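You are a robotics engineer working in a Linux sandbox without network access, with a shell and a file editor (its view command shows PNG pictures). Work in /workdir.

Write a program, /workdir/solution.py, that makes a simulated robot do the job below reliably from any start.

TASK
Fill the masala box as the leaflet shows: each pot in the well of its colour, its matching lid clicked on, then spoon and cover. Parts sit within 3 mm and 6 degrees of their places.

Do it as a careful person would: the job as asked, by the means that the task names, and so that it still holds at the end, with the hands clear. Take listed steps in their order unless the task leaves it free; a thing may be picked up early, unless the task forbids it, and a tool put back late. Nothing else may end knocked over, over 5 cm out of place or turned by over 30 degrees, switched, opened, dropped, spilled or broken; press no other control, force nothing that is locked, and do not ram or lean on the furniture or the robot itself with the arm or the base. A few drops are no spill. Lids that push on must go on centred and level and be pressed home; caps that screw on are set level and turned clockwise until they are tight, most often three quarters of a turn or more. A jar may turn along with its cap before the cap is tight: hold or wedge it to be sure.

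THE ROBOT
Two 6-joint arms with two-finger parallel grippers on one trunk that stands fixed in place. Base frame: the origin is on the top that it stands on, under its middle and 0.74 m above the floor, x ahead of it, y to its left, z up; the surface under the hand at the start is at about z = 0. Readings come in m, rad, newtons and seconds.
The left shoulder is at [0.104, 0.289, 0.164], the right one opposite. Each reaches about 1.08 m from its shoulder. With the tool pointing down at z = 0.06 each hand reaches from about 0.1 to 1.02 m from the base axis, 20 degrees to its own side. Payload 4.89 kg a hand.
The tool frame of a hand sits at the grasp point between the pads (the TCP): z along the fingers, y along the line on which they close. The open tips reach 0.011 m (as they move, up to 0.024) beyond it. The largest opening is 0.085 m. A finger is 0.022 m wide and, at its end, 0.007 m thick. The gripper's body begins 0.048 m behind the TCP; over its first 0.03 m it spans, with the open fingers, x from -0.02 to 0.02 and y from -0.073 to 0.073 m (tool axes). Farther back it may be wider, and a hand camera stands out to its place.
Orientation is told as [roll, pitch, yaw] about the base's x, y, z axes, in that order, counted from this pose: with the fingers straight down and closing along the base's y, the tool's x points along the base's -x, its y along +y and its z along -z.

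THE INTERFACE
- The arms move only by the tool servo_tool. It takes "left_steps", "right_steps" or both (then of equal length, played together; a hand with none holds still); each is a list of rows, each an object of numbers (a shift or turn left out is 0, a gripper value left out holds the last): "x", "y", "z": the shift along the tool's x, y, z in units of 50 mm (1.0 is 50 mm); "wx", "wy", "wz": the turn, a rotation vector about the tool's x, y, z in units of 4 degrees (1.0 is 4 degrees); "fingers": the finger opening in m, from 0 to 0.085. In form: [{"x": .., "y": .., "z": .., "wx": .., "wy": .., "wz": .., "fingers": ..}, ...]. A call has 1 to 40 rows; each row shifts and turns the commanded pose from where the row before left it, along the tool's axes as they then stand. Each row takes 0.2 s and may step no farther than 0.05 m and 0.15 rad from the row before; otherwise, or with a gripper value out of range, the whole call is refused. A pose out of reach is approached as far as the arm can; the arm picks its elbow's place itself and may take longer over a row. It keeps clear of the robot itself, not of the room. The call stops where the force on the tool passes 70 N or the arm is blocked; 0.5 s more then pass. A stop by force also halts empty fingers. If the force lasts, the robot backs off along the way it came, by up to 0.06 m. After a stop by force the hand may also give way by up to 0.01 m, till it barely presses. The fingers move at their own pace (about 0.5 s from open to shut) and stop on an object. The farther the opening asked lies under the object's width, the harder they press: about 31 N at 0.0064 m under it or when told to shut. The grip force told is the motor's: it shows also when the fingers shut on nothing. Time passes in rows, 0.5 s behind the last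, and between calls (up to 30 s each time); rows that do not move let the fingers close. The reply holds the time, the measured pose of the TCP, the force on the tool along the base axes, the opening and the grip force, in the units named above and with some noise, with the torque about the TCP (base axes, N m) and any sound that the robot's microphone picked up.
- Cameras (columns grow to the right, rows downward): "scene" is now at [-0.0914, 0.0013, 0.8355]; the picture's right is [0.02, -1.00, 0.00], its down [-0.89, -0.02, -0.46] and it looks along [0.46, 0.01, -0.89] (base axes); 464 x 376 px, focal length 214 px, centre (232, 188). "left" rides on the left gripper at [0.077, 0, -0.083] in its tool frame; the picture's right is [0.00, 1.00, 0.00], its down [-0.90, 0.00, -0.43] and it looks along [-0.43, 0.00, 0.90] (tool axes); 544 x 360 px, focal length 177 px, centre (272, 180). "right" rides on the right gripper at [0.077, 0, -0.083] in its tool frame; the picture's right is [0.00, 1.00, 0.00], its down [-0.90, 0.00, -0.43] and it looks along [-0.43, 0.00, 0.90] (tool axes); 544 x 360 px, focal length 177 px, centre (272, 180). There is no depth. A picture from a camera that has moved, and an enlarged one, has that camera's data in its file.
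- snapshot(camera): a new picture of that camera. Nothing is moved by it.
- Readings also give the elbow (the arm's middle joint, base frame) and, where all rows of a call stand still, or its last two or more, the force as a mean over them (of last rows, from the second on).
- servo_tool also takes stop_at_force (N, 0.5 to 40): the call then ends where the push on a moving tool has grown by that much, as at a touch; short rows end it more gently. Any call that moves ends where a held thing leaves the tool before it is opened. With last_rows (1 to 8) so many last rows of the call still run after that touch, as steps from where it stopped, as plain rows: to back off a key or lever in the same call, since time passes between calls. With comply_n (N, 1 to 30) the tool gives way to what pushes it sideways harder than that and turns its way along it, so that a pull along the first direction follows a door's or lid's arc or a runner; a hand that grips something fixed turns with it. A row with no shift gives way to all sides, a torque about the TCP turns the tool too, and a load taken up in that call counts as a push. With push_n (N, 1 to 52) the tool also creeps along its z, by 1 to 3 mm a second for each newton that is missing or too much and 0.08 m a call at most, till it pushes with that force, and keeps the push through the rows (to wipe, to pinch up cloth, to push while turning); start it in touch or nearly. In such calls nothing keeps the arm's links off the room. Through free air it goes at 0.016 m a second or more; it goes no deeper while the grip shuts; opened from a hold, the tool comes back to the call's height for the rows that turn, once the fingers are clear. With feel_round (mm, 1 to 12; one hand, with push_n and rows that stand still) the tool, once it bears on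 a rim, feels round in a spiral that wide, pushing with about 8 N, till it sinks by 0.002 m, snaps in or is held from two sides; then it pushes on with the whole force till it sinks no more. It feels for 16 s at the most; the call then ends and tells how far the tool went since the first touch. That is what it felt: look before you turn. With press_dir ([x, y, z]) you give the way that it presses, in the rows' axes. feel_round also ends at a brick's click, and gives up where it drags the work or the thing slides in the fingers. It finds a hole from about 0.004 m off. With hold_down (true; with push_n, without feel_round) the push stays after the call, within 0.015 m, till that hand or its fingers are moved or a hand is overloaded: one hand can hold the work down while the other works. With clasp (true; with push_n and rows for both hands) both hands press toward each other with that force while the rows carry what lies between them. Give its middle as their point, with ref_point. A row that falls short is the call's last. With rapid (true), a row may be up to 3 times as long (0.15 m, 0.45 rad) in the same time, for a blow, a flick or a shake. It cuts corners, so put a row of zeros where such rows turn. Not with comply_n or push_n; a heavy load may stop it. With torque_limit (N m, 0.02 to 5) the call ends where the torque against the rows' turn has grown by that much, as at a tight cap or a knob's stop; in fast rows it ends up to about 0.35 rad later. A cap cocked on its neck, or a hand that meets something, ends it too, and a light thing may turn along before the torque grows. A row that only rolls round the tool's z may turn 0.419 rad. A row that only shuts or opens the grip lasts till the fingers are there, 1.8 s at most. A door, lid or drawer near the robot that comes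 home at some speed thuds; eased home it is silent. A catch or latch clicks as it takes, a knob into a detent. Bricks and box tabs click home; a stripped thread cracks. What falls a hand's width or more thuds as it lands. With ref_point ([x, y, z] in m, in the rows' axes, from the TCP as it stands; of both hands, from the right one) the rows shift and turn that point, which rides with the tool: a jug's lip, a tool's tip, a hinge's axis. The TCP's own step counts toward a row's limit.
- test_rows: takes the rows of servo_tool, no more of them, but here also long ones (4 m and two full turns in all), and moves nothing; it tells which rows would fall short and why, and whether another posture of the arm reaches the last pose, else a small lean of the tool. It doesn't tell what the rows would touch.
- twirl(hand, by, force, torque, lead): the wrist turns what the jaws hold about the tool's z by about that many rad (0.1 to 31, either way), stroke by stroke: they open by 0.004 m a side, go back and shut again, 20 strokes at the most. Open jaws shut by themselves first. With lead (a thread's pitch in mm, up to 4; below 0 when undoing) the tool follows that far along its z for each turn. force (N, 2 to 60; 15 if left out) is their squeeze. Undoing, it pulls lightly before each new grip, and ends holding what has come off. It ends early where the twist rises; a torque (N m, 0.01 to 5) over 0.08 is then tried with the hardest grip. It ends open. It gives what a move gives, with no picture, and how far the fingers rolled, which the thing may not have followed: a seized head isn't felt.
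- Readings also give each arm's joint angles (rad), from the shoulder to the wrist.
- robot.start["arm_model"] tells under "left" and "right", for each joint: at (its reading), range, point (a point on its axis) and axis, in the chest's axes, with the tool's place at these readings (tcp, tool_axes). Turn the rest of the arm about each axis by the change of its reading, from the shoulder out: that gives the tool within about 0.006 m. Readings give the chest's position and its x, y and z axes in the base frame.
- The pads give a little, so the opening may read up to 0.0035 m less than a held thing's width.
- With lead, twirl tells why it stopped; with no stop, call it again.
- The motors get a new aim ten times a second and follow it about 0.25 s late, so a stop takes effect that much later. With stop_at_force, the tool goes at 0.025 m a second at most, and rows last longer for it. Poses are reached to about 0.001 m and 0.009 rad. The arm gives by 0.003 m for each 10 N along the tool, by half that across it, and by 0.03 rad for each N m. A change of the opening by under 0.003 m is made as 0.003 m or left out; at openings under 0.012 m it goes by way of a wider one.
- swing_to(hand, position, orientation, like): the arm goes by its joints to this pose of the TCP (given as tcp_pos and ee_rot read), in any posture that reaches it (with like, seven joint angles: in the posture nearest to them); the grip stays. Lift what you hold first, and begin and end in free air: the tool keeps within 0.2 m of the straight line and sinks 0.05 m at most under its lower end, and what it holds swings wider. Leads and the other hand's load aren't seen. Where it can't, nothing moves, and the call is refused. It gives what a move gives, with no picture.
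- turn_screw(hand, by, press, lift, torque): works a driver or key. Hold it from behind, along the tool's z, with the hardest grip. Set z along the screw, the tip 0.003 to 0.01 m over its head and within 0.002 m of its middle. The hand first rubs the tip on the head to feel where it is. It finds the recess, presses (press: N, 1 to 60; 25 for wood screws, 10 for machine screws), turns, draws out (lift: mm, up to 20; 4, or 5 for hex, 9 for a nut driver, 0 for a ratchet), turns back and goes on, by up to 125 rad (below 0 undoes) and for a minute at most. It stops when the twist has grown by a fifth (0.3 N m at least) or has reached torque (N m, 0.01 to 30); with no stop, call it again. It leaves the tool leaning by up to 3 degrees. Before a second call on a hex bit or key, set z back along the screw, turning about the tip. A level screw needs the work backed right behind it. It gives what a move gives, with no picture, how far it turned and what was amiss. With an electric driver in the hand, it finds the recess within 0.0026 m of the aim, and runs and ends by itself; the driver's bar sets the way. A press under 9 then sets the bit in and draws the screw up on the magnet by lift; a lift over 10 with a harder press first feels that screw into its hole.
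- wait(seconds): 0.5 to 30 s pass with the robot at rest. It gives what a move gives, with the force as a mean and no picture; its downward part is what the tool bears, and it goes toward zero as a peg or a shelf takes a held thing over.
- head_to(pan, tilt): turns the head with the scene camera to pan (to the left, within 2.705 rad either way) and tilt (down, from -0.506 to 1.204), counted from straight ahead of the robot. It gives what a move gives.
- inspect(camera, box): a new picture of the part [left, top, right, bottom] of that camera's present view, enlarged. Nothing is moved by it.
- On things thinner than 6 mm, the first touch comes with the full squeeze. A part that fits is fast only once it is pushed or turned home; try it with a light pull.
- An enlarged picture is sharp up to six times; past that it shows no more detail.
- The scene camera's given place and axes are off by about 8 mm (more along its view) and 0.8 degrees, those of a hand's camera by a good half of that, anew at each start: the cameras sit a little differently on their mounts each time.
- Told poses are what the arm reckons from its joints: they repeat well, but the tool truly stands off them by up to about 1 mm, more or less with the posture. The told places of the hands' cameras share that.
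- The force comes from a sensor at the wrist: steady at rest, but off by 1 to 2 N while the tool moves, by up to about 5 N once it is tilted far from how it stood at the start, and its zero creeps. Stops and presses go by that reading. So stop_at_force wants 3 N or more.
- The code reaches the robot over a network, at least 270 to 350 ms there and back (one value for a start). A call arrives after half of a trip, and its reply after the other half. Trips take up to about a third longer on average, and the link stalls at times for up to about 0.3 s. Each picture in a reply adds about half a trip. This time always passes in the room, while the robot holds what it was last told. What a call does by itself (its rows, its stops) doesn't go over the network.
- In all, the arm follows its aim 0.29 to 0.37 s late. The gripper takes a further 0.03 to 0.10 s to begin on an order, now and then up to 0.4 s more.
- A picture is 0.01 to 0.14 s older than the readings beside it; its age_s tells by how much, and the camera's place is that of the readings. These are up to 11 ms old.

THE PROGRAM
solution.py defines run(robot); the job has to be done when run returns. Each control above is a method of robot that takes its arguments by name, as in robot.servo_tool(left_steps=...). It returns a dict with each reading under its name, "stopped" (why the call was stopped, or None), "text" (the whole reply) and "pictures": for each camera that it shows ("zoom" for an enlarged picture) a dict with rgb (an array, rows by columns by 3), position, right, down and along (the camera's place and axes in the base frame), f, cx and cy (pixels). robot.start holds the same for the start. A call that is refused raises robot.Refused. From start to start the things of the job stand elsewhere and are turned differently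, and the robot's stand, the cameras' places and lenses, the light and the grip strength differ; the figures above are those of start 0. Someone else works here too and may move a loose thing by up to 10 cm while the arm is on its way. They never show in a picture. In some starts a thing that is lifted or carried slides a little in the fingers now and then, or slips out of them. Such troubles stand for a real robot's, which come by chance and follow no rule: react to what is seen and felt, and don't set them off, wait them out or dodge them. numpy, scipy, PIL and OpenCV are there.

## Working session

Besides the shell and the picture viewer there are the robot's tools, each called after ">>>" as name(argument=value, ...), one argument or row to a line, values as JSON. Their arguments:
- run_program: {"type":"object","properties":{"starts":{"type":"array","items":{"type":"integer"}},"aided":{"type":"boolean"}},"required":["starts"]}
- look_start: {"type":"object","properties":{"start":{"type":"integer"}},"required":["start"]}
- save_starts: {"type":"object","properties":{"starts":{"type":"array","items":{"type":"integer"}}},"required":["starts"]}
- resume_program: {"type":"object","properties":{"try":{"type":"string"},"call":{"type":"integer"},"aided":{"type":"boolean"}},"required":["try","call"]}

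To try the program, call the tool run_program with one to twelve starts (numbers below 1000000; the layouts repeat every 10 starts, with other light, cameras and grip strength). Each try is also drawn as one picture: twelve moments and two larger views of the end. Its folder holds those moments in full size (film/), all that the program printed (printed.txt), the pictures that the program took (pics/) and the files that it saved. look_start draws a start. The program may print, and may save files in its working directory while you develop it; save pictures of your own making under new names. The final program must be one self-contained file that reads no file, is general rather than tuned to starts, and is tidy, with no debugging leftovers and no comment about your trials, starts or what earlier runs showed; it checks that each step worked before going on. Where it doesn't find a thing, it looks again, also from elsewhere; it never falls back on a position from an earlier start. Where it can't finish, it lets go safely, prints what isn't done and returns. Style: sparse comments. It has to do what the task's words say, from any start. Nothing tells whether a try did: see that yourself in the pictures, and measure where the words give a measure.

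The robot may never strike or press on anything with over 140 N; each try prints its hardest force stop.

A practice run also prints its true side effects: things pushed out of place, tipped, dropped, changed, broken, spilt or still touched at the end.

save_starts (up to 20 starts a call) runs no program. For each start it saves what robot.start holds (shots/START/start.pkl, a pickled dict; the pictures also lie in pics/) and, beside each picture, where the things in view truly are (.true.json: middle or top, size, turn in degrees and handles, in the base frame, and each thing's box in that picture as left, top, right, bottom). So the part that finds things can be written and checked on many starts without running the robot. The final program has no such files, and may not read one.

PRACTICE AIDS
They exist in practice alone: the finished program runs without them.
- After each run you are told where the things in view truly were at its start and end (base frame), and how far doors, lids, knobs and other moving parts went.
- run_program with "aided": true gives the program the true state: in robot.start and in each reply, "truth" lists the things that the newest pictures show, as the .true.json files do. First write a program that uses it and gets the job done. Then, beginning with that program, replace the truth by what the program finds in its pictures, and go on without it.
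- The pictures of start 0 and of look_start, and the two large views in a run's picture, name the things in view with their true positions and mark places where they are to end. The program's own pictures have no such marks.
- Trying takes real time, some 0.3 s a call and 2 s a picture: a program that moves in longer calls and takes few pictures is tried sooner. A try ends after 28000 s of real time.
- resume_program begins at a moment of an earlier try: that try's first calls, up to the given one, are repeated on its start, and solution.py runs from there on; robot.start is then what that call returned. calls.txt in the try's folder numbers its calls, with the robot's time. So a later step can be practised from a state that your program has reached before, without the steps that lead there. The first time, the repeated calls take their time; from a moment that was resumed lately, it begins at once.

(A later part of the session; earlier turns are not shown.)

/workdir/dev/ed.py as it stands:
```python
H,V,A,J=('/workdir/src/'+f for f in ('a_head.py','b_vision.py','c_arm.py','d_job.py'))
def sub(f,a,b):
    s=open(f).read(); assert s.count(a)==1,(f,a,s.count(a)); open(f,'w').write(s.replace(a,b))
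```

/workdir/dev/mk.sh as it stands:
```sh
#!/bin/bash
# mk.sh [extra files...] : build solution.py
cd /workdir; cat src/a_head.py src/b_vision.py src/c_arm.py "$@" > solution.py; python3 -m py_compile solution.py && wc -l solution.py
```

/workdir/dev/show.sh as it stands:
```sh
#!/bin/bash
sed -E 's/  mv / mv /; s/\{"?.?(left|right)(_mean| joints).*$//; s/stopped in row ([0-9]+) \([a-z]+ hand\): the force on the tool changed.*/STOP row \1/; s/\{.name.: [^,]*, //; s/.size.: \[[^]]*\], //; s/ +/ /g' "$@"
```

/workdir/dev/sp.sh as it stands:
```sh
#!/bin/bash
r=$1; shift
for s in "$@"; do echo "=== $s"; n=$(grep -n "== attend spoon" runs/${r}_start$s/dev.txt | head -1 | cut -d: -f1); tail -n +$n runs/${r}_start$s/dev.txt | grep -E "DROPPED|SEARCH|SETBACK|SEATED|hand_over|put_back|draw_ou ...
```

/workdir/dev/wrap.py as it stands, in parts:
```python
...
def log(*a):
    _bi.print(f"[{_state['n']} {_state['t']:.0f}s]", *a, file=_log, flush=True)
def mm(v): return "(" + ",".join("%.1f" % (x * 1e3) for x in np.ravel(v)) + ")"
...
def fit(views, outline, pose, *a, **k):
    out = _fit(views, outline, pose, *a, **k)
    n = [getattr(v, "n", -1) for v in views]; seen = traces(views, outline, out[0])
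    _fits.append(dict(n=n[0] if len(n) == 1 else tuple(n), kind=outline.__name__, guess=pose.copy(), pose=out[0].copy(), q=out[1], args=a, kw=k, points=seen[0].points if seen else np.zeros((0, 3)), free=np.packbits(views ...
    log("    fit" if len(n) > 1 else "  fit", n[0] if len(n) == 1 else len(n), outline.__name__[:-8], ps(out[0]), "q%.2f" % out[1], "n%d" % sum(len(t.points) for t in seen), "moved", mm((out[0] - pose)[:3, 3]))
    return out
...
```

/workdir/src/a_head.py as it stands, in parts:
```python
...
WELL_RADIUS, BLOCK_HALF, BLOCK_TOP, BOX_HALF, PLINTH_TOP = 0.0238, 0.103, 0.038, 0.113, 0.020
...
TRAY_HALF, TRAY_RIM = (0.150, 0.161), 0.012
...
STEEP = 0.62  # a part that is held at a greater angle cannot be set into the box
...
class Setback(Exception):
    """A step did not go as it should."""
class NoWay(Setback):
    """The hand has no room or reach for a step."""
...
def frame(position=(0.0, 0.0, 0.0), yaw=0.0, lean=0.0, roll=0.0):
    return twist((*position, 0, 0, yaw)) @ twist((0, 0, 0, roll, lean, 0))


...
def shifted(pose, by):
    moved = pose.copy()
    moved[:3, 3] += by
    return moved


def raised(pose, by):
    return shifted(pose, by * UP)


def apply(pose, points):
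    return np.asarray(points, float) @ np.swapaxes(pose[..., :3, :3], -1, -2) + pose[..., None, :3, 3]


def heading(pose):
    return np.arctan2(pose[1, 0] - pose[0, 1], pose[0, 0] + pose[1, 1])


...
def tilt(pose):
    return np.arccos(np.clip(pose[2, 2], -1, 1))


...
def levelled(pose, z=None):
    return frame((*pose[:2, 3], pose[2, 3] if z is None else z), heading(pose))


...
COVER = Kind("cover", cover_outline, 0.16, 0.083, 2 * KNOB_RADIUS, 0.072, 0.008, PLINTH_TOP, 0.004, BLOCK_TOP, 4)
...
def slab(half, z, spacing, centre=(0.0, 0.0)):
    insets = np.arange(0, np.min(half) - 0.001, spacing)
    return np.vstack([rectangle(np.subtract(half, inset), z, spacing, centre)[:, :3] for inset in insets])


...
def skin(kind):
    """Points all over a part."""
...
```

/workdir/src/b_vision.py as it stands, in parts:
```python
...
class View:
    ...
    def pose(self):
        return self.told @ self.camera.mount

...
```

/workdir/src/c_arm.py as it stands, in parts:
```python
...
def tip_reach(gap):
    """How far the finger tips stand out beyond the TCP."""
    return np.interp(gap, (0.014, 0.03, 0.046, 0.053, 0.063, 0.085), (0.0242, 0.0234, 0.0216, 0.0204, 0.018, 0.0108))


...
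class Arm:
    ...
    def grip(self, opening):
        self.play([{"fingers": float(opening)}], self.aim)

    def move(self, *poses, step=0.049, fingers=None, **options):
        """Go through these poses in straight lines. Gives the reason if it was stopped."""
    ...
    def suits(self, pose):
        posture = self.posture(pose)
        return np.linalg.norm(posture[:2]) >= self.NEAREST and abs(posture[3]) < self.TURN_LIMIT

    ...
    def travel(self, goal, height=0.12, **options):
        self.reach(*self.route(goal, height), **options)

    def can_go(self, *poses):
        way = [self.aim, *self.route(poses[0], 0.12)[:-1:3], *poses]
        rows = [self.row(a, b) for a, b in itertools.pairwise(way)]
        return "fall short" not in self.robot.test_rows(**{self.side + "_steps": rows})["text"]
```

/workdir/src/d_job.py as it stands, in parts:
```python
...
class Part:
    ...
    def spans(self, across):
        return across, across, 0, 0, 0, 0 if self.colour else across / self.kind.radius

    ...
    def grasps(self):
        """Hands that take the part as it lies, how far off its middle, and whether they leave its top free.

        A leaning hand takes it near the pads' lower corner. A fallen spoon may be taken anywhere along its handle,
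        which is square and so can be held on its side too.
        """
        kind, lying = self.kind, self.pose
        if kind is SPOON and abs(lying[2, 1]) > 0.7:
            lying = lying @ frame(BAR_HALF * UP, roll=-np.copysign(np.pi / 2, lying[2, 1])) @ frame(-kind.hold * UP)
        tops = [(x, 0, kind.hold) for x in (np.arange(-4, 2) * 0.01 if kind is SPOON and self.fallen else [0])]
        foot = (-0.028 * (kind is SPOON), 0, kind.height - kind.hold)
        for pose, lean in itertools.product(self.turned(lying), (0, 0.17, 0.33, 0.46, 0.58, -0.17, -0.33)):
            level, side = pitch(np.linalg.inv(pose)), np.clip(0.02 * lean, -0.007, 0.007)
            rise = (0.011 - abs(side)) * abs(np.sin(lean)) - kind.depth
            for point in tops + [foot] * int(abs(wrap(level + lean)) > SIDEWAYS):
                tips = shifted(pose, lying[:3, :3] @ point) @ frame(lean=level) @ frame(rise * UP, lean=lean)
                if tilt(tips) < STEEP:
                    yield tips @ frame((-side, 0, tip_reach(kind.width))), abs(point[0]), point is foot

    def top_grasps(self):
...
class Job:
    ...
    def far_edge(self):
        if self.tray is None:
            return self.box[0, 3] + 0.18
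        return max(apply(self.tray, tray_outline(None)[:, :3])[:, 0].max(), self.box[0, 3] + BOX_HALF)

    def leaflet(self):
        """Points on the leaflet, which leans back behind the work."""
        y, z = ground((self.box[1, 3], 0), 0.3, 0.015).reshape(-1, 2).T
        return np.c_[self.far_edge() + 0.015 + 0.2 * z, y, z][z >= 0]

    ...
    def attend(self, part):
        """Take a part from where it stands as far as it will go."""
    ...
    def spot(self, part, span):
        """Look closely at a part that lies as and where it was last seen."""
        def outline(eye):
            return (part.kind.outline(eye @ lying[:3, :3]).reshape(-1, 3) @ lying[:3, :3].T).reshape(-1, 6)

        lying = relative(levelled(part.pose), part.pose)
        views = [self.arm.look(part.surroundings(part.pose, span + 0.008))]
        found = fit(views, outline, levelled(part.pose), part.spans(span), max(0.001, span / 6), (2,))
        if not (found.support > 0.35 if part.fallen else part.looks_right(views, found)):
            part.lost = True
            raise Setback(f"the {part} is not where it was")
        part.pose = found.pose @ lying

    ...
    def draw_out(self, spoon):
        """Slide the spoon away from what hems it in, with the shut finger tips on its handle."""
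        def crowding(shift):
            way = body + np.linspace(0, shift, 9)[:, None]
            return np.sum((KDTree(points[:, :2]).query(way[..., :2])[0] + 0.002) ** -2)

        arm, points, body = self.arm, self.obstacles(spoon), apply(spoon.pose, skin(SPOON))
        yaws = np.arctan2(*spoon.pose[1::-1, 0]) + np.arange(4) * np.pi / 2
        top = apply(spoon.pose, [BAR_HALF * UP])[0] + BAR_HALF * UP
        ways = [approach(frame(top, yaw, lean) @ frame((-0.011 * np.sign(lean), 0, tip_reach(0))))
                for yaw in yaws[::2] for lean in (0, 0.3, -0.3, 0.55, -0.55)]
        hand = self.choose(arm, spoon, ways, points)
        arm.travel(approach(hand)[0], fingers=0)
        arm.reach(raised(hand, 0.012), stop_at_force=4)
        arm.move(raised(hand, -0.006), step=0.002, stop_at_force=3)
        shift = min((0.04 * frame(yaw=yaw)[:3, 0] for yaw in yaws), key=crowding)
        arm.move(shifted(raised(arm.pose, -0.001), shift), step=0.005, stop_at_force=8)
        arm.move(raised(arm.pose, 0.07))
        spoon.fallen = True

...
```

```bash
cd /workdir/dev; cat > /tmp/e.py <<'EOF'
from ed import *
sub(J,'''        A leaning hand takes it near the pads' lower corner. A fallen spoon may be taken anywhere along its handle,
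        which is square and so can be held on its side too.
''','''        A leaning hand takes it near the pads' lower corner. A fallen part may have room on one side only. A fallen
        spoon may be taken anywhere along its handle, which is square and so can be held on its side too.
''')
sub(J,'''                if tilt(tips) < STEEP:
                    yield tips @ frame((-side, 0, tip_reach(kind.width))), abs(point[0]), point is foot
''','''                for aside in (0, -0.004, 0.004)[:(1 + 2 * self.fallen) * (tilt(tips) < STEEP)]:
                    hand = tips @ frame((-side, aside, tip_reach(kind.width)))
                    yield hand, abs(point[0]) + 20 * abs(aside), point is foot
''')
sub(J,'''                for yaw in yaws[::2] for lean in (0, 0.3, -0.3, 0.55, -0.55)]''','''                for yaw in yaws for lean in (0, 0.3, -0.3, 0.55, -0.55)]''')
sub(J,'''        arm.move(shifted(raised(arm.pose, -0.001), shift), step=0.005, stop_at_force=8)
''','''        arm.move(raised(arm.pose, -0.0025))
        arm.move(shifted(arm.aim, shift), step=0.005, stop_at_force=15)
''')
EOF
PYTHONPATH=. python3 /tmp/e.py; cat > d_cramp.py <<'EOF'


# ---- dev only: the spoon alone, laid down in cramped places ----
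_LIMIT = 6000
_plan = ["rim", "plinth", "leaflet", "plinth!"]
_place2 = Job.place
def _bad_place(self, part):
    if not _plan:
        return _place2(self, part)
    todo, arm = _plan.pop(0), self.arm
    part.setbacks = 0
    tray = self.tray if abs(heading(self.tray)) < 1.5 else self.tray @ frame(yaw=np.pi)
    if todo == "rim":
        poses = [tray @ frame((-TRAY_HALF[0] - 0.0135, -0.05, 0.008), s * np.pi / 2) for s in (-1, 1)]
    elif todo == "leaflet":
        poses = [frame((self.far_edge() - 0.035, self.box[1, 3] - 0.16, 0.004), s * np.pi / 2) for s in (-1, 1)]
    else:
        poses = [self.box @ frame(yaw=k * np.pi / 2) @ frame((BOX_HALF + 0.013, 0, 0.016), s * np.pi / 2) for s in (-1, 1) for k in range(4)]
        poses = sorted(poses, key=lambda p: -KDTree(np.vstack([self.leaflet(), apply(self.tray, slab(TRAY_HALF, 0, .01)), apply(self.cover.pose, skin(COVER))])).query(p[:3, 3])[0])
    hands = [p @ np.linalg.inv(part.held) for p in poses]
    hands = [h for h in hands if arm.suits(h) and arm.can_go(raised(h, 0.08), h)]
    if not hands: return _bad_place(self, part)
    arm.travel(raised(hands[0], 0.08), 0.15); arm.move(hands[0], step=0.005, stop_at_force=5)
    arm.grip(0.019)
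    log("DROPPED", part, todo, "at", mm(arm.pose[:3, 3]))
    _force[0] = todo.endswith("!")
    raise Setback("dropped on purpose")
Job.place = _bad_place
_force = [False]
_pick2 = Job.pick
def _pick(self, part):
    if _force[0]:
        _force[0] = False
        raise NoWay("forced")
    return _pick2(self, part)
Job.pick = _pick
def _fill(self):
    while not self.spoon.done: self.attend(self.spoon)
    raise Setback("spoon only")
Job.fill = _fill
EOF
cd ..; dev/mk.sh src/d_job.py dev/wrap.py dev/d_cramp.py
```

```text
1716 solution.py
```

>>> run_program(
  starts=[200,201],
  aided=true,
)

```text
start 200: the program ran to its end; ended at 937 s after 405 calls; force stops 0; side effects: none; picture: runs/033_start200/film.png
truly, at the start (base frame, m): masala box base middle [0.331, -0.008, 0.022], turned -178.0 degrees; turmeric pot middle [0.459, 0.329, 0.027], turned -90.0 degrees; chilli pot middle [0.388, 0.407, 0.027], turned -90.0 degrees; fenugreek pot middle [0.459, 0.173, 0.027], turned -90.0 degrees; cumin pot middle [0.388, 0.251, 0.027], turned -90.0 degrees; mustard pot middle [0.459, 0.407, 0.027], turned -90.0 degrees; salt pot middle [0.388, 0.329, 0.027], turned -90.0 degrees; rock salt pot middle [0.459, 0.251, 0.027], turned -90.0 degrees; wooden spice spoon middle [0.282, 0.407, 0.011], turned 0.0 degrees; masala box cover middle [0.354, -0.297, 0.042], turned -90.0 degrees; yellow spice lid middle [0.247, 0.251, 0.01], turned 90.0 degrees; red spice lid middle [0.318, 0.173, 0.01], turned 90.0 degrees; green spice lid middle [0.388, 0.173, 0.01], turned 90.0 degrees; black spice lid middle [0.318, 0.251, 0.01], turned 90.0 degrees; white spice lid middle [0.249, 0.163, 0.01], turned -84.0 degrees; pink spice lid middle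 [0.284, 0.337, 0.01], turned -117.0 degrees
truly, at the end (base frame, m): masala box base middle [0.331, -0.008, 0.022], turned -178.0 degrees; turmeric pot middle [0.459, 0.329, 0.027], turned -90.0 degrees; chilli pot middle [0.388, 0.407, 0.027], turned -90.0 degrees; fenugreek pot middle [0.459, 0.173, 0.027], turned -90.0 degrees; cumin pot middle [0.388, 0.251, 0.027], turned -90.0 degrees; mustard pot middle [0.459, 0.407, 0.027], turned -90.0 degrees; salt pot middle [0.388, 0.329, 0.027], turned -90.0 degrees; rock salt pot middle [0.459, 0.251, 0.027], turned -90.0 degrees; wooden spice spoon middle [0.238, -0.142, 0.007], turned 170.0 degrees; masala box cover middle [0.355, -0.297, 0.042], turned -90.0 degrees; yellow spice lid middle [0.247, 0.251, 0.01], turned 90.0 degrees; red spice lid middle [0.318, 0.173, 0.01], turned 90.0 degrees; green spice lid middle [0.388, 0.173, 0.01], turned 90.0 degrees; brown spice lid middle [0.141, 0.294, 0.006], turned 97.0 degrees; black spice lid middle [0.318, 0.251, 0.01], turned 90.0 degrees; white spice lid middle [0.249, 0.163, 0.01], turned -84.0 degrees
Stopped: dev limit. Not done: yellow pot, red pot, green pot, brown pot, black pot, white pot, pink pot, yellow lid, red lid, green lid, brown lid, black lid, white lid, pink lid, spoon, cover.

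start 201: the program ran to its end; ended at 937 s after 430 calls; force stops 0; side effects: none; picture: runs/033_start201/film.png
truly, at the start (base frame, m): masala box base middle [0.208, -0.109, 0.022], turned 96.0 degrees; turmeric pot middle [0.409, 0.279, 0.027], turned -90.0 degrees; chilli pot middle [0.338, 0.357, 0.027], turned -90.0 degrees; fenugreek pot middle [0.409, 0.123, 0.027], turned -90.0 degrees; cumin pot middle [0.338, 0.201, 0.027], turned -90.0 degrees; mustard pot middle [0.425, 0.366, 0.027], turned -42.0 degrees; salt pot middle [0.338, 0.279, 0.027], turned -90.0 degrees; rock salt pot middle [0.409, 0.201, 0.027], turned -90.0 degrees; wooden spice spoon middle [0.251, 0.352, 0.011], turned -1.0 degrees; masala box cover middle [0.34, -0.457, 0.042], turned 96.0 degrees; yellow spice lid middle [0.197, 0.201, 0.01], turned 90.0 degrees; red spice lid middle [0.268, 0.123, 0.01], turned 90.0 degrees; green spice lid middle [0.338, 0.123, 0.01], turned 90.0 degrees; brown spice lid middle [0.074, 0.272, 0.006], turned -175.0 degrees; black spice lid middle [0.268, 0.201, 0.01], turned 90.0 degrees; white spice lid middle [0.197, 0.123, 0.01], turned 90.0 degrees
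truly, at the end (base frame, m): masala box base middle [0.208, -0.109, 0.022], turned 96.0 degrees; turmeric pot middle [0.409, 0.279, 0.027], turned -90.0 degrees; chilli pot middle [0.338, 0.357, 0.027], turned -90.0 degrees; fenugreek pot middle [0.409, 0.123, 0.027], turned -90.0 degrees; cumin pot middle [0.338, 0.201, 0.027], turned -90.0 degrees; mustard pot middle [0.425, 0.366, 0.027], turned -42.0 degrees; salt pot middle [0.338, 0.279, 0.027], turned -90.0 degrees; rock salt pot middle [0.409, 0.201, 0.027], turned -90.0 degrees; wooden spice spoon middle [0.402, -0.256, 0.007], turned -168.0 degrees; masala box cover middle [0.34, -0.457, 0.042], turned 96.0 degrees; yellow spice lid middle [0.197, 0.201, 0.01], turned 90.0 degrees; red spice lid middle [0.268, 0.123, 0.01], turned 90.0 degrees; green spice lid middle [0.338, 0.123, 0.01], turned 90.0 degrees; brown spice lid middle [0.074, 0.272, 0.006], turned -175.0 degrees; black spice lid middle [0.268, 0.201, 0.01], turned 90.0 degrees; white spice lid middle [0.197, 0.123, 0.01], turned 90.0 degrees
Stopped: dev limit. Not done: yellow pot, red pot, green pot, brown pot, black pot, white pot, pink pot, yellow lid, red lid, green lid, brown lid, black lid, white lid, pink lid, spoon, cover.
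```

```bash
cd /workdir; MORE="chose" dev/sp.sh 033 200 201 | uniq -f1 | grep -v "rel -\?[0-9]*$XX" ; MORE="chose" dev/sp.sh 033 200 201 | grep -A1 -E "^===|DROPPED|S \(" | grep chose | cut -c1-100
```

```text
=== 200
[57] DROPPED spoon rim at (189,238,41)
[98] S (189,239) 0 v89 8 (189,240,7)t1 true (189,240,7) f0 y-90 t0
[103] ! MET
[109] ! MET
[110] == draw_out spoon
[157] S (189,245) 0 v148 8 (189,245,7)t1 true (189,246,7) f0 y-90 t0
[176] DROPPED spoon plinth at (204,-27,44)
[217] S (204,-11) 0 v208 6 (204,-11,7)t1 true (204,-11,7) f0 y92 t0
[222] ! MET
[228] ! MET
[229] == draw_out spoon
[276] S (185,-12) 0 v267 8 (187,-12,9)t90 true (187,-13,9) f-6 y96 t90
[284] == hand_over spoon
[284] ! a finger covers the top of the spoon
[285] == put_back spoon
[331] S (258,-144) 0 v322 6 (258,-144,6)t179 true (258,-144,7) f0 y170 t180
[337] ! MET
[343] ! MET
[344] == draw_out spoon
[392] S (237,-142) 0 v383 5 (238,-142,6)t179 true (238,-142,7) f0 y170 t180
[397] ! MET
[403] ! MET
[404] ! dev limit
=== 201
[57] DROPPED spoon rim at (140,188,40)
[89] S (137,189) 0 v80 18 (137,190,8)t1 true (136,190,7) f0 y-86 t0
[107] DROPPED spoon plinth at (87,-160,50)
[149] S (83,-124) 0 v140 7 (83,-124,7)t1 true (83,-124,7) f0 y97 t0
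[154] ! MET
[160] ! MET
[161] == draw_out spoon
[209] S (62,-127) 0 v200 10 (64,-126,13)t80 true (65,-127,9) f-6 y100 t90
[216] ! the fingers missed the spoon
[258] S (62,-126) 0 v249 10 (66,-127,13)t91 true (65,-127,9) f-6 y100 t90
[265] ! the fingers missed the spoon
[307] S (61,-126) 0 v298 12 (64,-127,11)t91 true (64,-127,9) f-6 y102 t90
[315] ! the fingers missed the spoon
[357] S (58,-126) 0 v348 13 (61,-126,12)t90 true (62,-126,9) f-6 y103 t90
[369] ! the fingers missed the spoon
[411] S (59,-125) 0 v402 11 (61,-126,11)t91 true (62,-126,9) f-6 y106 t90
[423] == hand_over spoon
[423] ! a finger covers the top of the spoon
[424] == put_back spoon
[429] ! dev limit
[46] chose 0s left (283,406,36)y-0.4 t18.9 room (13) rel -19
[99] chose 0s left (189,238,33)y90.1 t18.9 room (-2) rel 19
[158] chose 0s left (185,261,33)y-89.8 t26.4 room (-0) rel -26
[218] chose 1s left (204,-11,31)y92.2 t0.0 room (-2) rel 0
[277] chose 1s left (187,-2,31)y95.8 t0.4 room (4) rel -5
[332] chose 1s left (244,-142,28)y169.5 t26.4 room (-5) rel 153
[393] chose 1s left (228,-140,25)y-10.2 t0.5 room (-1) rel -179
[46] chose 0s left (253,352,36)y-2.0 t18.9 room (12) rel -19
[90] chose 0s left (130,228,33)y94.3 t18.9 room (4) rel 19
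[150] chose 0s left (83,-124,31)y-83.4 t0.0 room (-2) rel 0
[210] chose 0s left (72,-144,34)y-79.2 t9.7 room (-1) rel 33
[259] chose 0s left (64,-117,34)y-79.1 t0.7 room (8) rel 27
[309] chose 0s left (62,-117,33)y-78.9 t0.7 room (7) rel 24
[363] chose 0s left (66,-144,34)y-78.1 t9.7 room (5) rel 40
[416] chose 0s left (59,-116,32)y-75.4 t0.5 room (7) rel 14
```

```bash
cd /workdir; awk -F'[][ ]' '$2>=210 && $2<=217 || $2>=259 && $2<=266 || $2>=416 && $2<=430' runs/033_start201/dev.txt | dev/show.sh | cut -c1-150; echo;  awk -F'[][ ]' '$2>=277 && $2<=291' runs/033_start200/dev.txt | dev/show.sh | cut -c1-150; cd dev; python3 vw.py 3 0.8 033_start201 212 215 261 264 033_start200 279 282
```

```text
[210 437s] chose 0s left (72.4,-144.7,34.1)y-79.2 t9.7 room (-1.1) r (559.6) rel 33
[211 454s] mv l 24 (83.8,-142.5,104.7) -0.17 0.00 -1.39 F [0.6, 0.8, -0.1] gap 0.0232 0.1 
[212 454s] fit 212 (72.2,-125.2,21.1)y100.3 t0.0 q0.62 n113 moved (1.3,-0.5,9.0)
[213 458s] mv l 1 stop_at_force=5 (76.2,-144.2,64.5) -0.17 0.00 -1.39 F [0.6, 1.2, -0.4] gap 0.0232 0.0 
[214 460s] mv l 8 stop_at_force=4 (72.8,-144.9,43.3) -0.17 0.00 -1.39 F [0.8, 0.5, -0.2] gap 0.0232 0.1 
[215 460s] fit 215 (73.0,-125.7,23.9)y100.2 t0.0 q0.57 n113 moved (0.8,-0.6,2.8)
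[216 462s] mv l 1 (72.8,-144.8,43.3) -0.17 0.00 -1.39 F [0.6, 0.4, -0.2] gap 0.0 19.1 
[216 462s] SETBACK the fingers missed the spoon
[217 464s] mv l 5 (84.6,-142.7,114.9) -0.17 0.00 -1.39 F [0.6, 0.5, -0.5] gap 0.0 19.1 
[217 464s] == attend spoon
[217 464s] == survey 4
[217 464s] == audit
[259 551s] chose 0s left (64.8,-117.1,34.6)y-79.1 t0.7 room (8.8) r (537.6) rel 27
[260 568s] mv l 23 (62.7,-117.2,106.4) 0.01 0.00 -1.38 F [0.5, -0.2, -0.2] gap 0.0232 0.3 
[261 568s] fit 261 (72.3,-128.0,19.0)y102.0 t0.0 q0.67 n113 moved (-0.6,-2.3,5.3)
[262 571s] mv l 1 stop_at_force=5 (63.5,-118.8,62.1) 0.01 0.00 -1.40 F [0.0, 0.0, 0.0] gap 0.0232 0.1 
[263 573s] mv l 8 stop_at_force=4 (63.2,-119.0,39.6) 0.01 0.00 -1.40 F [0.3, 0.0, -0.8] gap 0.0232 0.0 
[264 573s] fit 264 (71.9,-126.3,16.6)y101.9 t0.0 q0.64 n112 moved (-0.4,1.7,-2.4)
[265 576s] mv l 1 (62.3,-119.8,43.1) 0.01 0.00 -1.40 F [-3.6, 0.4, 9.2] gap 0.0 14.8 
[265 576s] SETBACK the fingers missed the spoon
[266 577s] mv l 5 (63.1,-119.1,74.1) 0.01 0.00 -1.40 F [0.3, 0.7, -1.6] gap 0.0 18.6 STOP the held thing left the tool; the commanded pose is now the 
[266 577s] == attend spoon
[266 577s] == survey 5
[266 577s] == audit
[416 890s] chose 0s left (59.9,-116.3,32.9)y-75.4 t0.5 room (7.0) r (536.9) rel 14
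[417 908s] mv l 22 (58.4,-116.5,104.7) 0.01 -0.00 -1.31 F [0.2, -0.3, -0.2] gap 0.0228 0.1 
[418 908s] fit 418 (67.6,-123.6,15.6)y101.9 t0.0 q0.67 n113 moved (-0.8,0.8,4.6)
[419 912s] mv l 1 stop_at_force=5 (58.2,-115.8,59.0) 0.01 -0.00 -1.31 F [0.5, 0.3, 0.2] gap 0.0228 0.2 
[420 914s] mv l 8 stop_at_force=4 (58.3,-116.2,37.0) 0.01 -0.00 -1.31 F [0.3, 0.5, -0.4] gap 0.0228 0.1 
[421 914s] fit 421 (68.1,-124.2,16.0)y102.0 t0.0 q0.63 n113 moved (0.5,-0.5,0.4)
[422 916s] mv l 1 (58.3,-116.2,37.1) 0.01 -0.00 -1.31 F [0.3, 0.3, -0.4] gap 0.014 25.0 
[423 918s] mv l 5 (58.1,-115.5,109.8) 0.01 -0.00 -1.31 F [0.5, 0.4, -0.3] gap 0.014 24.4 
[423 918s] == hand_over spoon
[423 918s] SETBACK a finger covers the top of the spoon
[424 920s] mv l 5 (57.7,-115.6,181.8) 0.01 -0.00 -1.31 F [0.2, 0.2, -0.6] gap 0.014 25.3 
[424 920s] == put_back spoon
[425 920s] chose 0s left (390.0,-249.2,32.1)y15.4 t37.2 room (4.7) r (603.0) rel -90
[426 926s] mv l 22 (389.5,-250.1,115.3) -0.65 0.00 0.26 F [0.0, -1.5, -0.2] gap 0.014 25.0 
[427 932s] mv l 30 stop_at_force=5 (389.5,-251.0,33.6) -0.65 0.00 0.26 F [-0.2, -1.6, 1.6] gap 0.014 24.7 STOP touch 
[428 934s] mv l 1 (389.5,-251.0,33.6) -0.65 0.00 0.26 F [0.1, -1.9, 0.7] gap 0.0232 0.1 
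[429 935s] mv l 3 (377.5,-209.1,90.8) -0.65 0.00 0.26 F [0.4, -1.7, 0.0] gap 0.0232 0.0 
[429 935s] SETBACK dev limit
[430 937s] mv l 3 (377.2,-209.7,200.6) -0.65 0.00 0.26 F [0.5, -1.8, 0.2] gap 0.0232 0.2 

[277 619s] chose 1s left (187.5,-2.8,31.2)y95.8 t0.4 room (4.6) r (442.0) rel -5
[278 633s] mv l 6 (187.3,-2.2,103.8) 0.01 0.00 1.67 F [-0.2, -0.7, -0.1] gap 0.0236 0.1 
[279 633s] fit 279 (195.1,-19.2,13.1)y91.6 t0.0 q0.60 n113 moved (0.8,-7.0,4.1)
[280 637s] mv l 1 stop_at_force=5 (187.3,-9.0,57.2) 0.01 0.00 1.67 F [0.1, -0.9, 0.1] gap 0.0236 0.1 
[281 639s] mv l 8 stop_at_force=4 (187.6,-9.2,35.4) 0.01 0.00 1.68 F [-0.2, -1.1, 0.5] gap 0.0236 0.0 
[282 639s] fit 282 (194.7,-15.4,9.9)y92.0 t0.0 q0.55 n113 moved (-0.5,3.8,-3.1)
[283 642s] mv l 1 (187.7,-9.3,35.5) 0.01 0.00 1.68 F [0.1, -0.8, 0.5] gap 0.0141 26.9 
[284 644s] mv l 5 (187.5,-9.1,107.5) 0.01 0.00 1.68 F [0.4, -1.3, -0.2] gap 0.0141 27.2 
[284 644s] == hand_over spoon
[284 644s] SETBACK a finger covers the top of the spoon
[285 646s] mv l 5 (188.2,-9.2,179.3) 0.01 0.00 1.68 F [0.7, -0.6, -0.5] gap 0.0141 26.1 
[285 646s] == put_back spoon
[286 646s] chose 0s left (240.0,-148.1,35.2)y-128.2 t37.2 room (0.9) r (482.0) rel 58
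[287 654s] mv l 36 (238.4,-147.8,118.4) 0.65 0.00 -2.24 F [0.1, 0.5, 0.1] gap 0.0141 26.7 
[288 660s] mv l 30 stop_at_force=5 (238.7,-149.0,60.6) 0.65 0.00 -2.24 F [-0.7, -1.4, -1.1] gap 0.0141 26.9 STOP touch 
[289 661s] mv l 1 (238.8,-147.7,61.0) 0.65 0.00 -2.24 F [0.3, 0.4, -0.2] gap 0.0232 0.2 
[290 662s] mv l 3 (205.1,-120.7,118.6) 0.65 0.00 -2.24 F [-0.4, 0.4, -0.8] gap 0.0232 0.1 
[290 662s] == attend spoon
[290 662s] == survey 4
[290 662s] == audit
[291 668s] mv l 22 (349.7,0.7,179.7) 0.00 -0.00 0.40 F [0.0, -0.6, 0.0] gap 0.0851 0.1 
```

View /workdir/v/a.png

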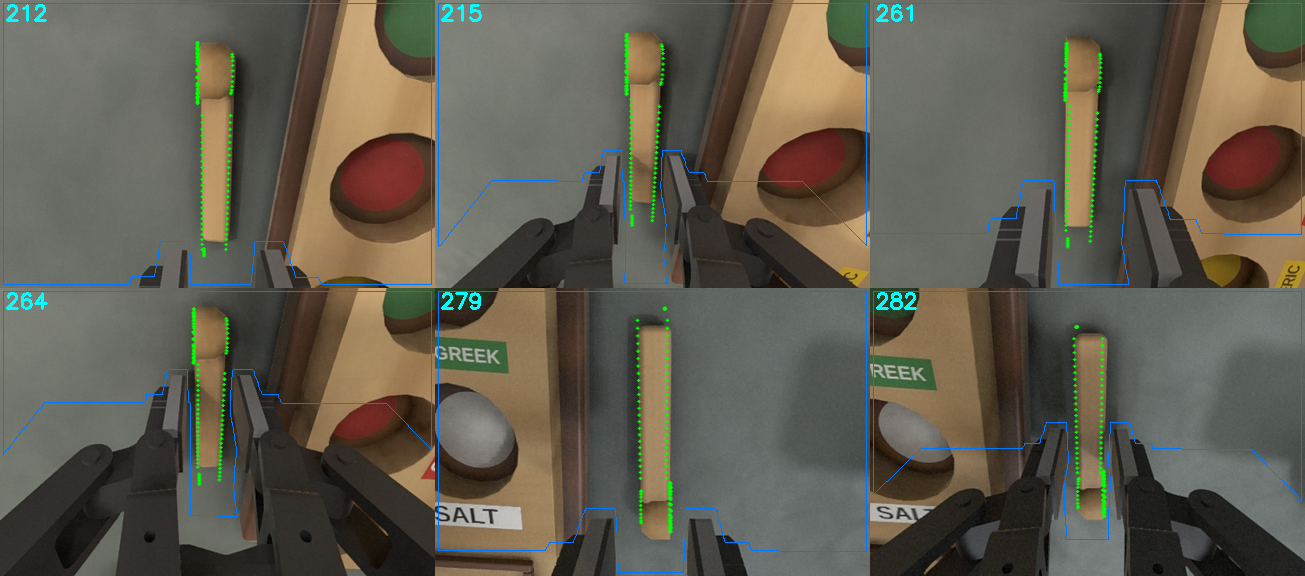

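```bash
cd /workdir/dev; cat > /tmp/e.py <<'EOF'
from ed import *
sub(J,'''        found = fit(views, outline, levelled(part.pose), part.spans(span), max(0.001, span / 6), (2,))
''','''        loose = () if part.fallen else (2,)
        found = fit(views, outline, levelled(part.pose), part.spans(span), max(0.001, span / 6), loose)
''')
EOF
PYTHONPATH=. python3 /tmp/e.py; cat drop.py d_all.py d_pots.py d_lids.py; ls ../runs | grep -E "^02[4-8]" | tr '\n' ' '
```

```text
# ---- dev only: let go on purpose in mid-carry, to practise the recovery ----
_rng = None
_place = Job.place
def _drop_place(self, part):
    global _rng, _victims
    arm = self.arm
    if _rng is None:
        _rng = np.random.default_rng(int(abs(self.robot.start["left_tcp_pos"][0]) * 1e4) + _SALT); _victims = _pick_victims(self, _rng)
    if part not in _victims:
        return _place(self, part)
    _victims.remove(part)
    hands = [hand for hand in part.settings(self.box @ part.seat, part.held)]
    hand = self.choose(arm, part, [[part.hover(hand), hand] for hand in hands], self.obstacles(part))
    hover = part.hover(hand); way = [arm.aim, *arm.route(hover, hover[2, 3])[:-1]]
    k = int(_rng.integers(2, len(way)))
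    rows = [arm.row(a, b) | ({"fingers": part.kind.width + 0.008} if i >= k - 1 else {}) for i, (a, b) in enumerate(itertools.pairwise(way[:k + 2]))]
    arm.play(rows); arm.grip(0.08)
    log("DROPPED", part, "at", mm(arm.pose[:3, 3]))
    raise Setback("dropped on purpose")
Job.place = _drop_place

_SALT = 2
def _pick_victims(self, rng): return [self.small[7 + k] for k in rng.choice(7, 2, replace=False)] + [self.spoon, self.cover]

_SALT = 1
def _pick_victims(self, rng): return self.small[:3]
_att2 = Job.attend
def _attend2(self, part):
    if part is self.small[3]: raise Setback("dev stop")
    return _att2(self, part)
Job.attend = _attend2

_SALT = 1
def _pick_victims(self, rng): return [self.small[7 + k] for k in rng.choice(4, 3, replace=False)] + [self.small[int(rng.integers(3, 7))]]
_att2 = Job.attend
def _attend2(self, part):
    if part is self.small[11]: raise Setback("dev stop")
    return _att2(self, part)
Job.attend = _attend2
024_start0 024_start2 024_start3 024_start6 024_start7 024_start8 025_start0 025_start25 025_start3 026_start200 026_start201 026_start202 026_start203 026_start204 026_start205 026_start206 026_start207 026_start208 026_start209 026_start213 026_start218 028_start200 028_start206 028_start207 
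```

```bash
cd /workdir; cat > dev/d_mix.py <<'EOF'

_SALT, _LIMIT = 7, 4000
def _pick_victims(self, rng): return [self.small[k] for k in rng.choice(7, 3, replace=False)] + [self.small[7 + k] for k in rng.choice(7, 2, replace=False)] + [self.spoon]
EOF
dev/mk.sh src/d_job.py dev/wrap.py dev/drop.py dev/d_mix.py; rm -rf old/src8; cp -r src old/src8
```

```text
1702 solution.py
```

>>> run_program(
  starts=[202,203,205,207,208,209],
  aided=true,
)

```text
start 202: the program ran to its end; ended at 1523 s after 705 calls; force stops 0; side effects: none; picture: runs/034_start202/film.png
truly, at the start (base frame, m): masala box base middle [0.27, -0.085, 0.022], turned -70.0 degrees; turmeric pot middle [0.409, 0.279, 0.027], turned -90.0 degrees; chilli pot middle [0.338, 0.357, 0.027], turned -90.0 degrees; fenugreek pot middle [0.409, 0.123, 0.027], turned -90.0 degrees; cumin pot middle [0.338, 0.201, 0.027], turned -90.0 degrees; mustard pot middle [0.424, 0.356, 0.027], turned 8.0 degrees; salt pot middle [0.338, 0.279, 0.027], turned -90.0 degrees; rock salt pot middle [0.42, 0.189, 0.027], turned 17.0 degrees; wooden spice spoon middle [0.232, 0.357, 0.011], turned 0.0 degrees; masala box cover middle [0.305, -0.428, 0.042], turned 99.0 degrees; yellow spice lid middle [0.197, 0.201, 0.01], turned 90.0 degrees; red spice lid middle [0.268, 0.123, 0.01], turned 90.0 degrees; green spice lid middle [0.338, 0.123, 0.01], turned 90.0 degrees; brown spice lid middle [0.047, 0.261, 0.006], turned -85.0 degrees; black spice lid middle [0.268, 0.201, 0.01], turned 90.0 degrees; white spice lid middle [0.197, 0.123, 0.01], turned 90.0 degrees
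truly, at the end (base frame, m): masala box base middle [0.27, -0.085, 0.022], turned -70.0 degrees; turmeric pot middle [0.314, 0.001, 0.043], turned -99.0 degrees; chilli pot middle [0.336, -0.062, 0.043], turned -126.0 degrees; fenugreek pot middle [0.36, -0.123, 0.043], turned -52.0 degrees; cumin pot middle [0.252, -0.022, 0.043], turned -100.0 degrees; mustard pot middle [0.273, -0.085, 0.043], turned -10.0 degrees; salt pot middle [0.297, -0.146, 0.043], turned -124.0 degrees; rock salt pot middle [0.19, -0.045, 0.043], turned 6.0 degrees; wooden spice spoon middle [0.221, -0.141, 0.045], turned -70.0 degrees; masala box cover middle [0.27, -0.084, 0.062], turned 110.0 degrees; yellow spice lid middle [0.314, 0.001, 0.063], turned -171.0 degrees; red spice lid middle [0.336, -0.062, 0.063], turned 105.0 degrees; green spice lid middle [0.36, -0.123, 0.063], turned 16.0 degrees; brown spice lid middle [0.252, -0.022, 0.063], turned -50.0 degrees; black spice lid middle [0.273, -0.085, 0.064], turned 65.0 degrees; white spice lid middle [0.297, -0.146, 0.063], turned -93.0 degrees
The box is filled and covered.

start 203: the program ran to its end; ended at 824 s after 353 calls; force stops 0; side effects: none; picture: runs/034_start203/film.png
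truly, at the start (base frame, m): masala box base middle [0.291, 0.089, 0.022], turned -86.0 degrees; turmeric pot middle [0.45, 0.435, 0.027], turned -89.0 degrees; chilli pot middle [0.378, 0.512, 0.027], turned -89.0 degrees; fenugreek pot middle [0.454, 0.279, 0.027], turned -89.0 degrees; cumin pot middle [0.382, 0.356, 0.027], turned -89.0 degrees; mustard pot middle [0.449, 0.513, 0.027], turned -89.0 degrees; salt pot middle [0.38, 0.434, 0.027], turned -89.0 degrees; rock salt pot middle [0.452, 0.357, 0.027], turned -89.0 degrees; wooden spice spoon middle [0.272, 0.509, 0.011], turned 1.0 degrees; masala box cover middle [0.276, -0.201, 0.042], turned -78.0 degrees; yellow spice lid middle [0.24, 0.353, 0.01], turned 91.0 degrees; red spice lid middle [0.313, 0.276, 0.01], turned 91.0 degrees; green spice lid middle [0.383, 0.278, 0.01], turned 91.0 degrees; brown spice lid middle [0.165, 0.514, 0.006], turned -151.0 degrees; black spice lid middle [0.311, 0.354, 0.01], turned 91.0 degrees; white spice lid middle [0.242, 0.275, 0.01], turned 91.0 degrees
truly, at the end (base frame, m): masala box base middle [0.291, 0.089, 0.022], turned -86.0 degrees; turmeric pot middle [0.357, 0.159, 0.043], turned 113.0 degrees; chilli pot middle [0.416, 0.285, 0.027], turned -8.0 degrees; fenugreek pot middle [0.464, 0.278, 0.027], turned -90.0 degrees; cumin pot middle [0.381, 0.357, 0.027], turned -90.0 degrees; mustard pot middle [0.449, 0.513, 0.027], turned -89.0 degrees; salt pot middle [0.373, 0.436, 0.027], turned -90.0 degrees; rock salt pot middle [0.452, 0.357, 0.027], turned -89.0 degrees; wooden spice spoon middle [0.272, 0.509, 0.011], turned 1.0 degrees; masala box cover middle [0.276, -0.201, 0.042], turned -78.0 degrees; yellow spice lid middle [0.24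, 0.353, 0.01], turned 91.0 degrees; red spice lid middle [0.313, 0.276, 0.01], turned 91.0 degrees; green spice lid middle [0.364, 0.31, 0.01], turned 85.0 degrees; brown spice lid middle [0.165, 0.514, 0.006], turned -151.0 degrees; black spice lid middle [0.311, 0.354, 0.01], turned 91.0 degrees; white spice lid middle [0.242, 0.275, 0.01], turned 91.0 degrees
Stopped: dev limit. Not done: red pot, green pot, brown pot, black pot, white pot, pink pot, yellow lid, red lid, green lid, brown lid, black lid, white lid, pink lid, spoon, cover.

start 205: the program ran to its end; ended at 1426 s after 695 calls; force stops 0; side effects: none; picture: runs/034_start205/film.png
truly, at the start (base frame, m): masala box base middle [0.253, -0.039, 0.022], turned -82.0 degrees; turmeric pot middle [0.409, 0.329, 0.027], turned -90.0 degrees; chilli pot middle [0.338, 0.394, 0.027], turned -177.0 degrees; fenugreek pot middle [0.426, 0.181, 0.027], turned 81.0 degrees; cumin pot middle [0.338, 0.251, 0.027], turned -90.0 degrees; mustard pot middle [0.409, 0.407, 0.027], turned -90.0 degrees; salt pot middle [0.338, 0.329, 0.027], turned -90.0 degrees; rock salt pot middle [0.409, 0.251, 0.027], turned -90.0 degrees; wooden spice spoon middle [0.232, 0.407, 0.011], turned 0.0 degrees; masala box cover middle [0.317, -0.338, 0.042], turned -91.0 degrees; yellow spice lid middle [0.197, 0.251, 0.01], turned 90.0 degrees; red spice lid middle [0.268, 0.173, 0.01], turned 90.0 degrees; green spice lid middle [0.338, 0.173, 0.01], turned 90.0 degrees; brown spice lid middle [0.114, 0.275, 0.006], turned 35.0 degrees; black spice lid middle [0.268, 0.251, 0.01], turned 90.0 degrees; white spice lid middle [0.197, 0.173, 0.01], turned 90.0 degrees
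truly, at the end (base frame, m): masala box base middle [0.254, -0.039, 0.022], turned -82.0 degrees; turmeric pot middle [0.315, 0.036, 0.043], turned -111.0 degrees; chilli pot middle [0.324, -0.029, 0.043], turned 106.0 degrees; fenugreek pot middle [0.333, -0.094, 0.043], turned 42.0 degrees; cumin pot middle [0.249, 0.028, 0.043], turned -96.0 degrees; mustard pot middle [0.259, -0.038, 0.043], turned -104.0 degrees; salt pot middle [0.268, -0.103, 0.043], turned -127.0 degrees; rock salt pot middle [0.184, 0.017, 0.043], turned 74.0 degrees; wooden spice spoon middle [0.194, -0.083, 0.045], turned -82.0 degrees; masala box cover middle [0.255, -0.04, 0.062], turned -82.0 degrees; yellow spice lid middle [0.315, 0.036, 0.063], turned 110.0 degrees; red spice lid middle [0.324, -0.029, 0.063], turned -10.0 degrees; green spice lid middle [0.333, -0.094, 0.063], turned 104.0 degrees; brown spice lid middle [0.249, 0.028, 0.063], turned 0.0 degrees; black spice lid middle [0.259, -0.038, 0.063], turned 42.0 degrees; white spice lid middle [0.268, -0.103, 0.063], turned 29.0 degrees
The box is filled and covered.

start 207: the program ran to its end; ended at 792 s after 332 calls; force stops 0; side effects: none; picture: runs/034_start207/film.png
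truly, at the start (base frame, m): masala box base middle [0.323, -0.065, 0.022], turned -90.0 degrees; turmeric pot middle [0.459, 0.279, 0.027], turned -90.0 degrees; chilli pot middle [0.388, 0.357, 0.027], turned -90.0 degrees; fenugreek pot middle [0.459, 0.123, 0.027], turned -90.0 degrees; cumin pot middle [0.388, 0.201, 0.027], turned -90.0 degrees; mustard pot middle [0.459, 0.357, 0.027], turned -90.0 degrees; salt pot middle [0.388, 0.279, 0.027], turned -90.0 degrees; rock salt pot middle [0.459, 0.201, 0.027], turned -90.0 degrees; wooden spice spoon middle [0.282, 0.357, 0.011], turned 0.0 degrees; masala box cover middle [0.338, -0.389, 0.042], turned 47.0 degrees; yellow spice lid middle [0.247, 0.201, 0.01], turned 90.0 degrees; red spice lid middle [0.318, 0.123, 0.01], turned 90.0 degrees; green spice lid middle [0.388, 0.123, 0.01], turned 90.0 degrees; black spice lid middle [0.318, 0.201, 0.01], turned 90.0 degrees; white spice lid middle [0.247, 0.123, 0.01], turned 90.0 degrees; pink spice lid middle [0.318, 0.279, 0.01], turned 90.0 degrees
truly, at the end (base frame, m): masala box base middle [0.323, -0.065, 0.022], turned -90.0 degrees; turmeric pot middle [0.393, 0.0, 0.043], turned -62.0 degrees; chilli pot middle [0.464, 0.028, 0.023], turned -164.0 degrees; fenugreek pot middle [0.46, 0.124, 0.027], turned -88.0 degrees; cumin pot middle [0.385, 0.202, 0.027], turned -92.0 degrees; mustard pot middle [0.459, 0.357, 0.027], turned -90.0 degrees; salt pot middle [0.388, 0.279, 0.027], turned -90.0 degrees; rock salt pot middle [0.461, 0.216, 0.027], turned -95.0 degrees; wooden spice spoon middle [0.282, 0.357, 0.011], turned 0.0 degrees; masala box cover middle [0.338, -0.389, 0.042], turned 47.0 degrees; yellow spice lid middle [0.247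, 0.201, 0.01], turned 90.0 degrees; red spice lid middle [0.318, 0.123, 0.01], turned 90.0 degrees; green spice lid middle [0.388, 0.123, 0.01], turned 90.0 degrees; brown spice lid middle [0.109, 0.293, 0.006], turned 105.0 degrees; black spice lid middle [0.318, 0.201, 0.01], turned 90.0 degrees; white spice lid middle [0.247, 0.123, 0.01], turned 90.0 degrees
Stopped: dev limit. Not done: red pot, green pot, brown pot, black pot, white pot, pink pot, yellow lid, red lid, green lid, brown lid, black lid, white lid, pink lid, spoon, cover.

start 208: the program ran to its end; ended at 1479 s after 673 calls; force stops 0; side effects: none; picture: runs/034_start208/film.png
truly, at the start (base frame, m): masala box base middle [0.286, -0.031, 0.022], turned 98.0 degrees; turmeric pot middle [0.459, 0.329, 0.027], turned -90.0 degrees; chilli pot middle [0.388, 0.419, 0.027], turned 114.0 degrees; fenugreek pot middle [0.459, 0.173, 0.027], turned -90.0 degrees; cumin pot middle [0.388, 0.251, 0.027], turned -90.0 degrees; mustard pot middle [0.459, 0.407, 0.027], turned -90.0 degrees; salt pot middle [0.388, 0.329, 0.027], turned -90.0 degrees; rock salt pot middle [0.459, 0.251, 0.027], turned -90.0 degrees; wooden spice spoon middle [0.282, 0.407, 0.011], turned 0.0 degrees; masala box cover middle [0.38, -0.386, 0.042], turned -93.0 degrees; yellow spice lid middle [0.247, 0.251, 0.01], turned 90.0 degrees; red spice lid middle [0.318, 0.173, 0.01], turned 90.0 degrees; green spice lid middle [0.388, 0.173, 0.01], turned 90.0 degrees; black spice lid middle [0.318, 0.251, 0.01], turned 90.0 degrees; white spice lid middle [0.247, 0.173, 0.01], turned 90.0 degrees; pink spice lid middle [0.318, 0.329, 0.01], turned 90.0 degrees
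truly, at the end (base frame, m): masala box base middle [0.287, -0.031, 0.022], turned 98.0 degrees; turmeric pot middle [0.228, -0.106, 0.043], turned 48.0 degrees; chilli pot middle [0.219, -0.042, 0.043], turned 86.0 degrees; fenugreek pot middle [0.21, 0.024, 0.043], turned -126.0 degrees; cumin pot middle [0.294, -0.097, 0.043], turned -94.0 degrees; mustard pot middle [0.284, -0.033, 0.043], turned -128.0 degrees; salt pot middle [0.275, 0.034, 0.043], turned -128.0 degrees; rock salt pot middle [0.359, -0.088, 0.043], turned -97.0 degrees; wooden spice spoon middle [0.348, 0.011, 0.045], turned 98.0 degrees; masala box cover middle [0.288, -0.032, 0.062], turned -82.0 degrees; yellow spice lid middle [0.228, -0.106, 0.063], turned 98.0 degrees; red spice lid middle [0.219, -0.042, 0.063], turned 93.0 degrees; green spice lid middle [0.21, 0.024, 0.063], turned 107.0 degrees; brown spice lid middle [0.294, -0.097, 0.063], turned -162.0 degrees; black spice lid middle [0.284, -0.033, 0.063], turned 155.0 degrees; white spice lid middle [0.275, 0.034, 0.063], turned 88.0 degrees
The box is filled and covered.

start 209: the program ran to its end; ended at 1545 s after 739 calls; force stops 0; side effects: none; picture: runs/034_start209/film.png
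truly, at the start (base frame, m): masala box base middle [0.316, 0.072, 0.022], turned -87.0 degrees; turmeric pot middle [0.459, 0.429, 0.027], turned -90.0 degrees; chilli pot middle [0.388, 0.507, 0.027], turned -90.0 degrees; fenugreek pot middle [0.459, 0.273, 0.027], turned -90.0 degrees; cumin pot middle [0.388, 0.351, 0.027], turned -90.0 degrees; mustard pot middle [0.462, 0.517, 0.027], turned 107.0 degrees; salt pot middle [0.388, 0.429, 0.027], turned -90.0 degrees; rock salt pot middle [0.459, 0.351, 0.027], turned -90.0 degrees; wooden spice spoon middle [0.282, 0.507, 0.011], turned 0.0 degrees; masala box cover middle [0.256, -0.23, 0.042], turned -175.0 degrees; yellow spice lid middle [0.247, 0.351, 0.01], turned 90.0 degrees; red spice lid middle [0.318, 0.273, 0.01], turned 90.0 degrees; green spice lid middle [0.388, 0.273, 0.01], turned 90.0 degrees; brown spice lid middle [0.247, 0.429, 0.01], turned 90.0 degrees; black spice lid middle [0.318, 0.351, 0.01], turned 90.0 degrees; white spice lid middle [0.247, 0.273, 0.01], turned 90.0 degrees
truly, at the end (base frame, m): masala box base middle [0.315, 0.072, 0.022], turned -87.0 degrees; turmeric pot middle [0.382, 0.143, 0.043], turned -20.0 degrees; chilli pot middle [0.385, 0.075, 0.043], turned -101.0 degrees; fenugreek pot middle [0.389, 0.009, 0.043], turned -121.0 degrees; cumin pot middle [0.315, 0.139, 0.043], turned -87.0 degrees; mustard pot middle [0.319, 0.071, 0.043], turned 77.0 degrees; salt pot middle [0.322, 0.006, 0.043], turned -128.0 degrees; rock salt pot middle [0.251, 0.134, 0.043], turned -77.0 degrees; wooden spice spoon middle [0.251, 0.034, 0.045], turned -87.0 degrees; masala box cover middle [0.315, 0.072, 0.062], turned -177.0 degrees; yellow spice lid middle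 [0.382, 0.143, 0.063], turned 138.0 degrees; red spice lid middle [0.385, 0.075, 0.063], turned 88.0 degrees; green spice lid middle [0.389, 0.009, 0.063], turned -74.0 degrees; brown spice lid middle [0.315, 0.139, 0.063], turned 141.0 degrees; black spice lid middle [0.319, 0.071, 0.063], turned 32.0 degrees; white spice lid middle [0.322, 0.006, 0.063], turned 177.0 degrees
The box is filled and covered.
```

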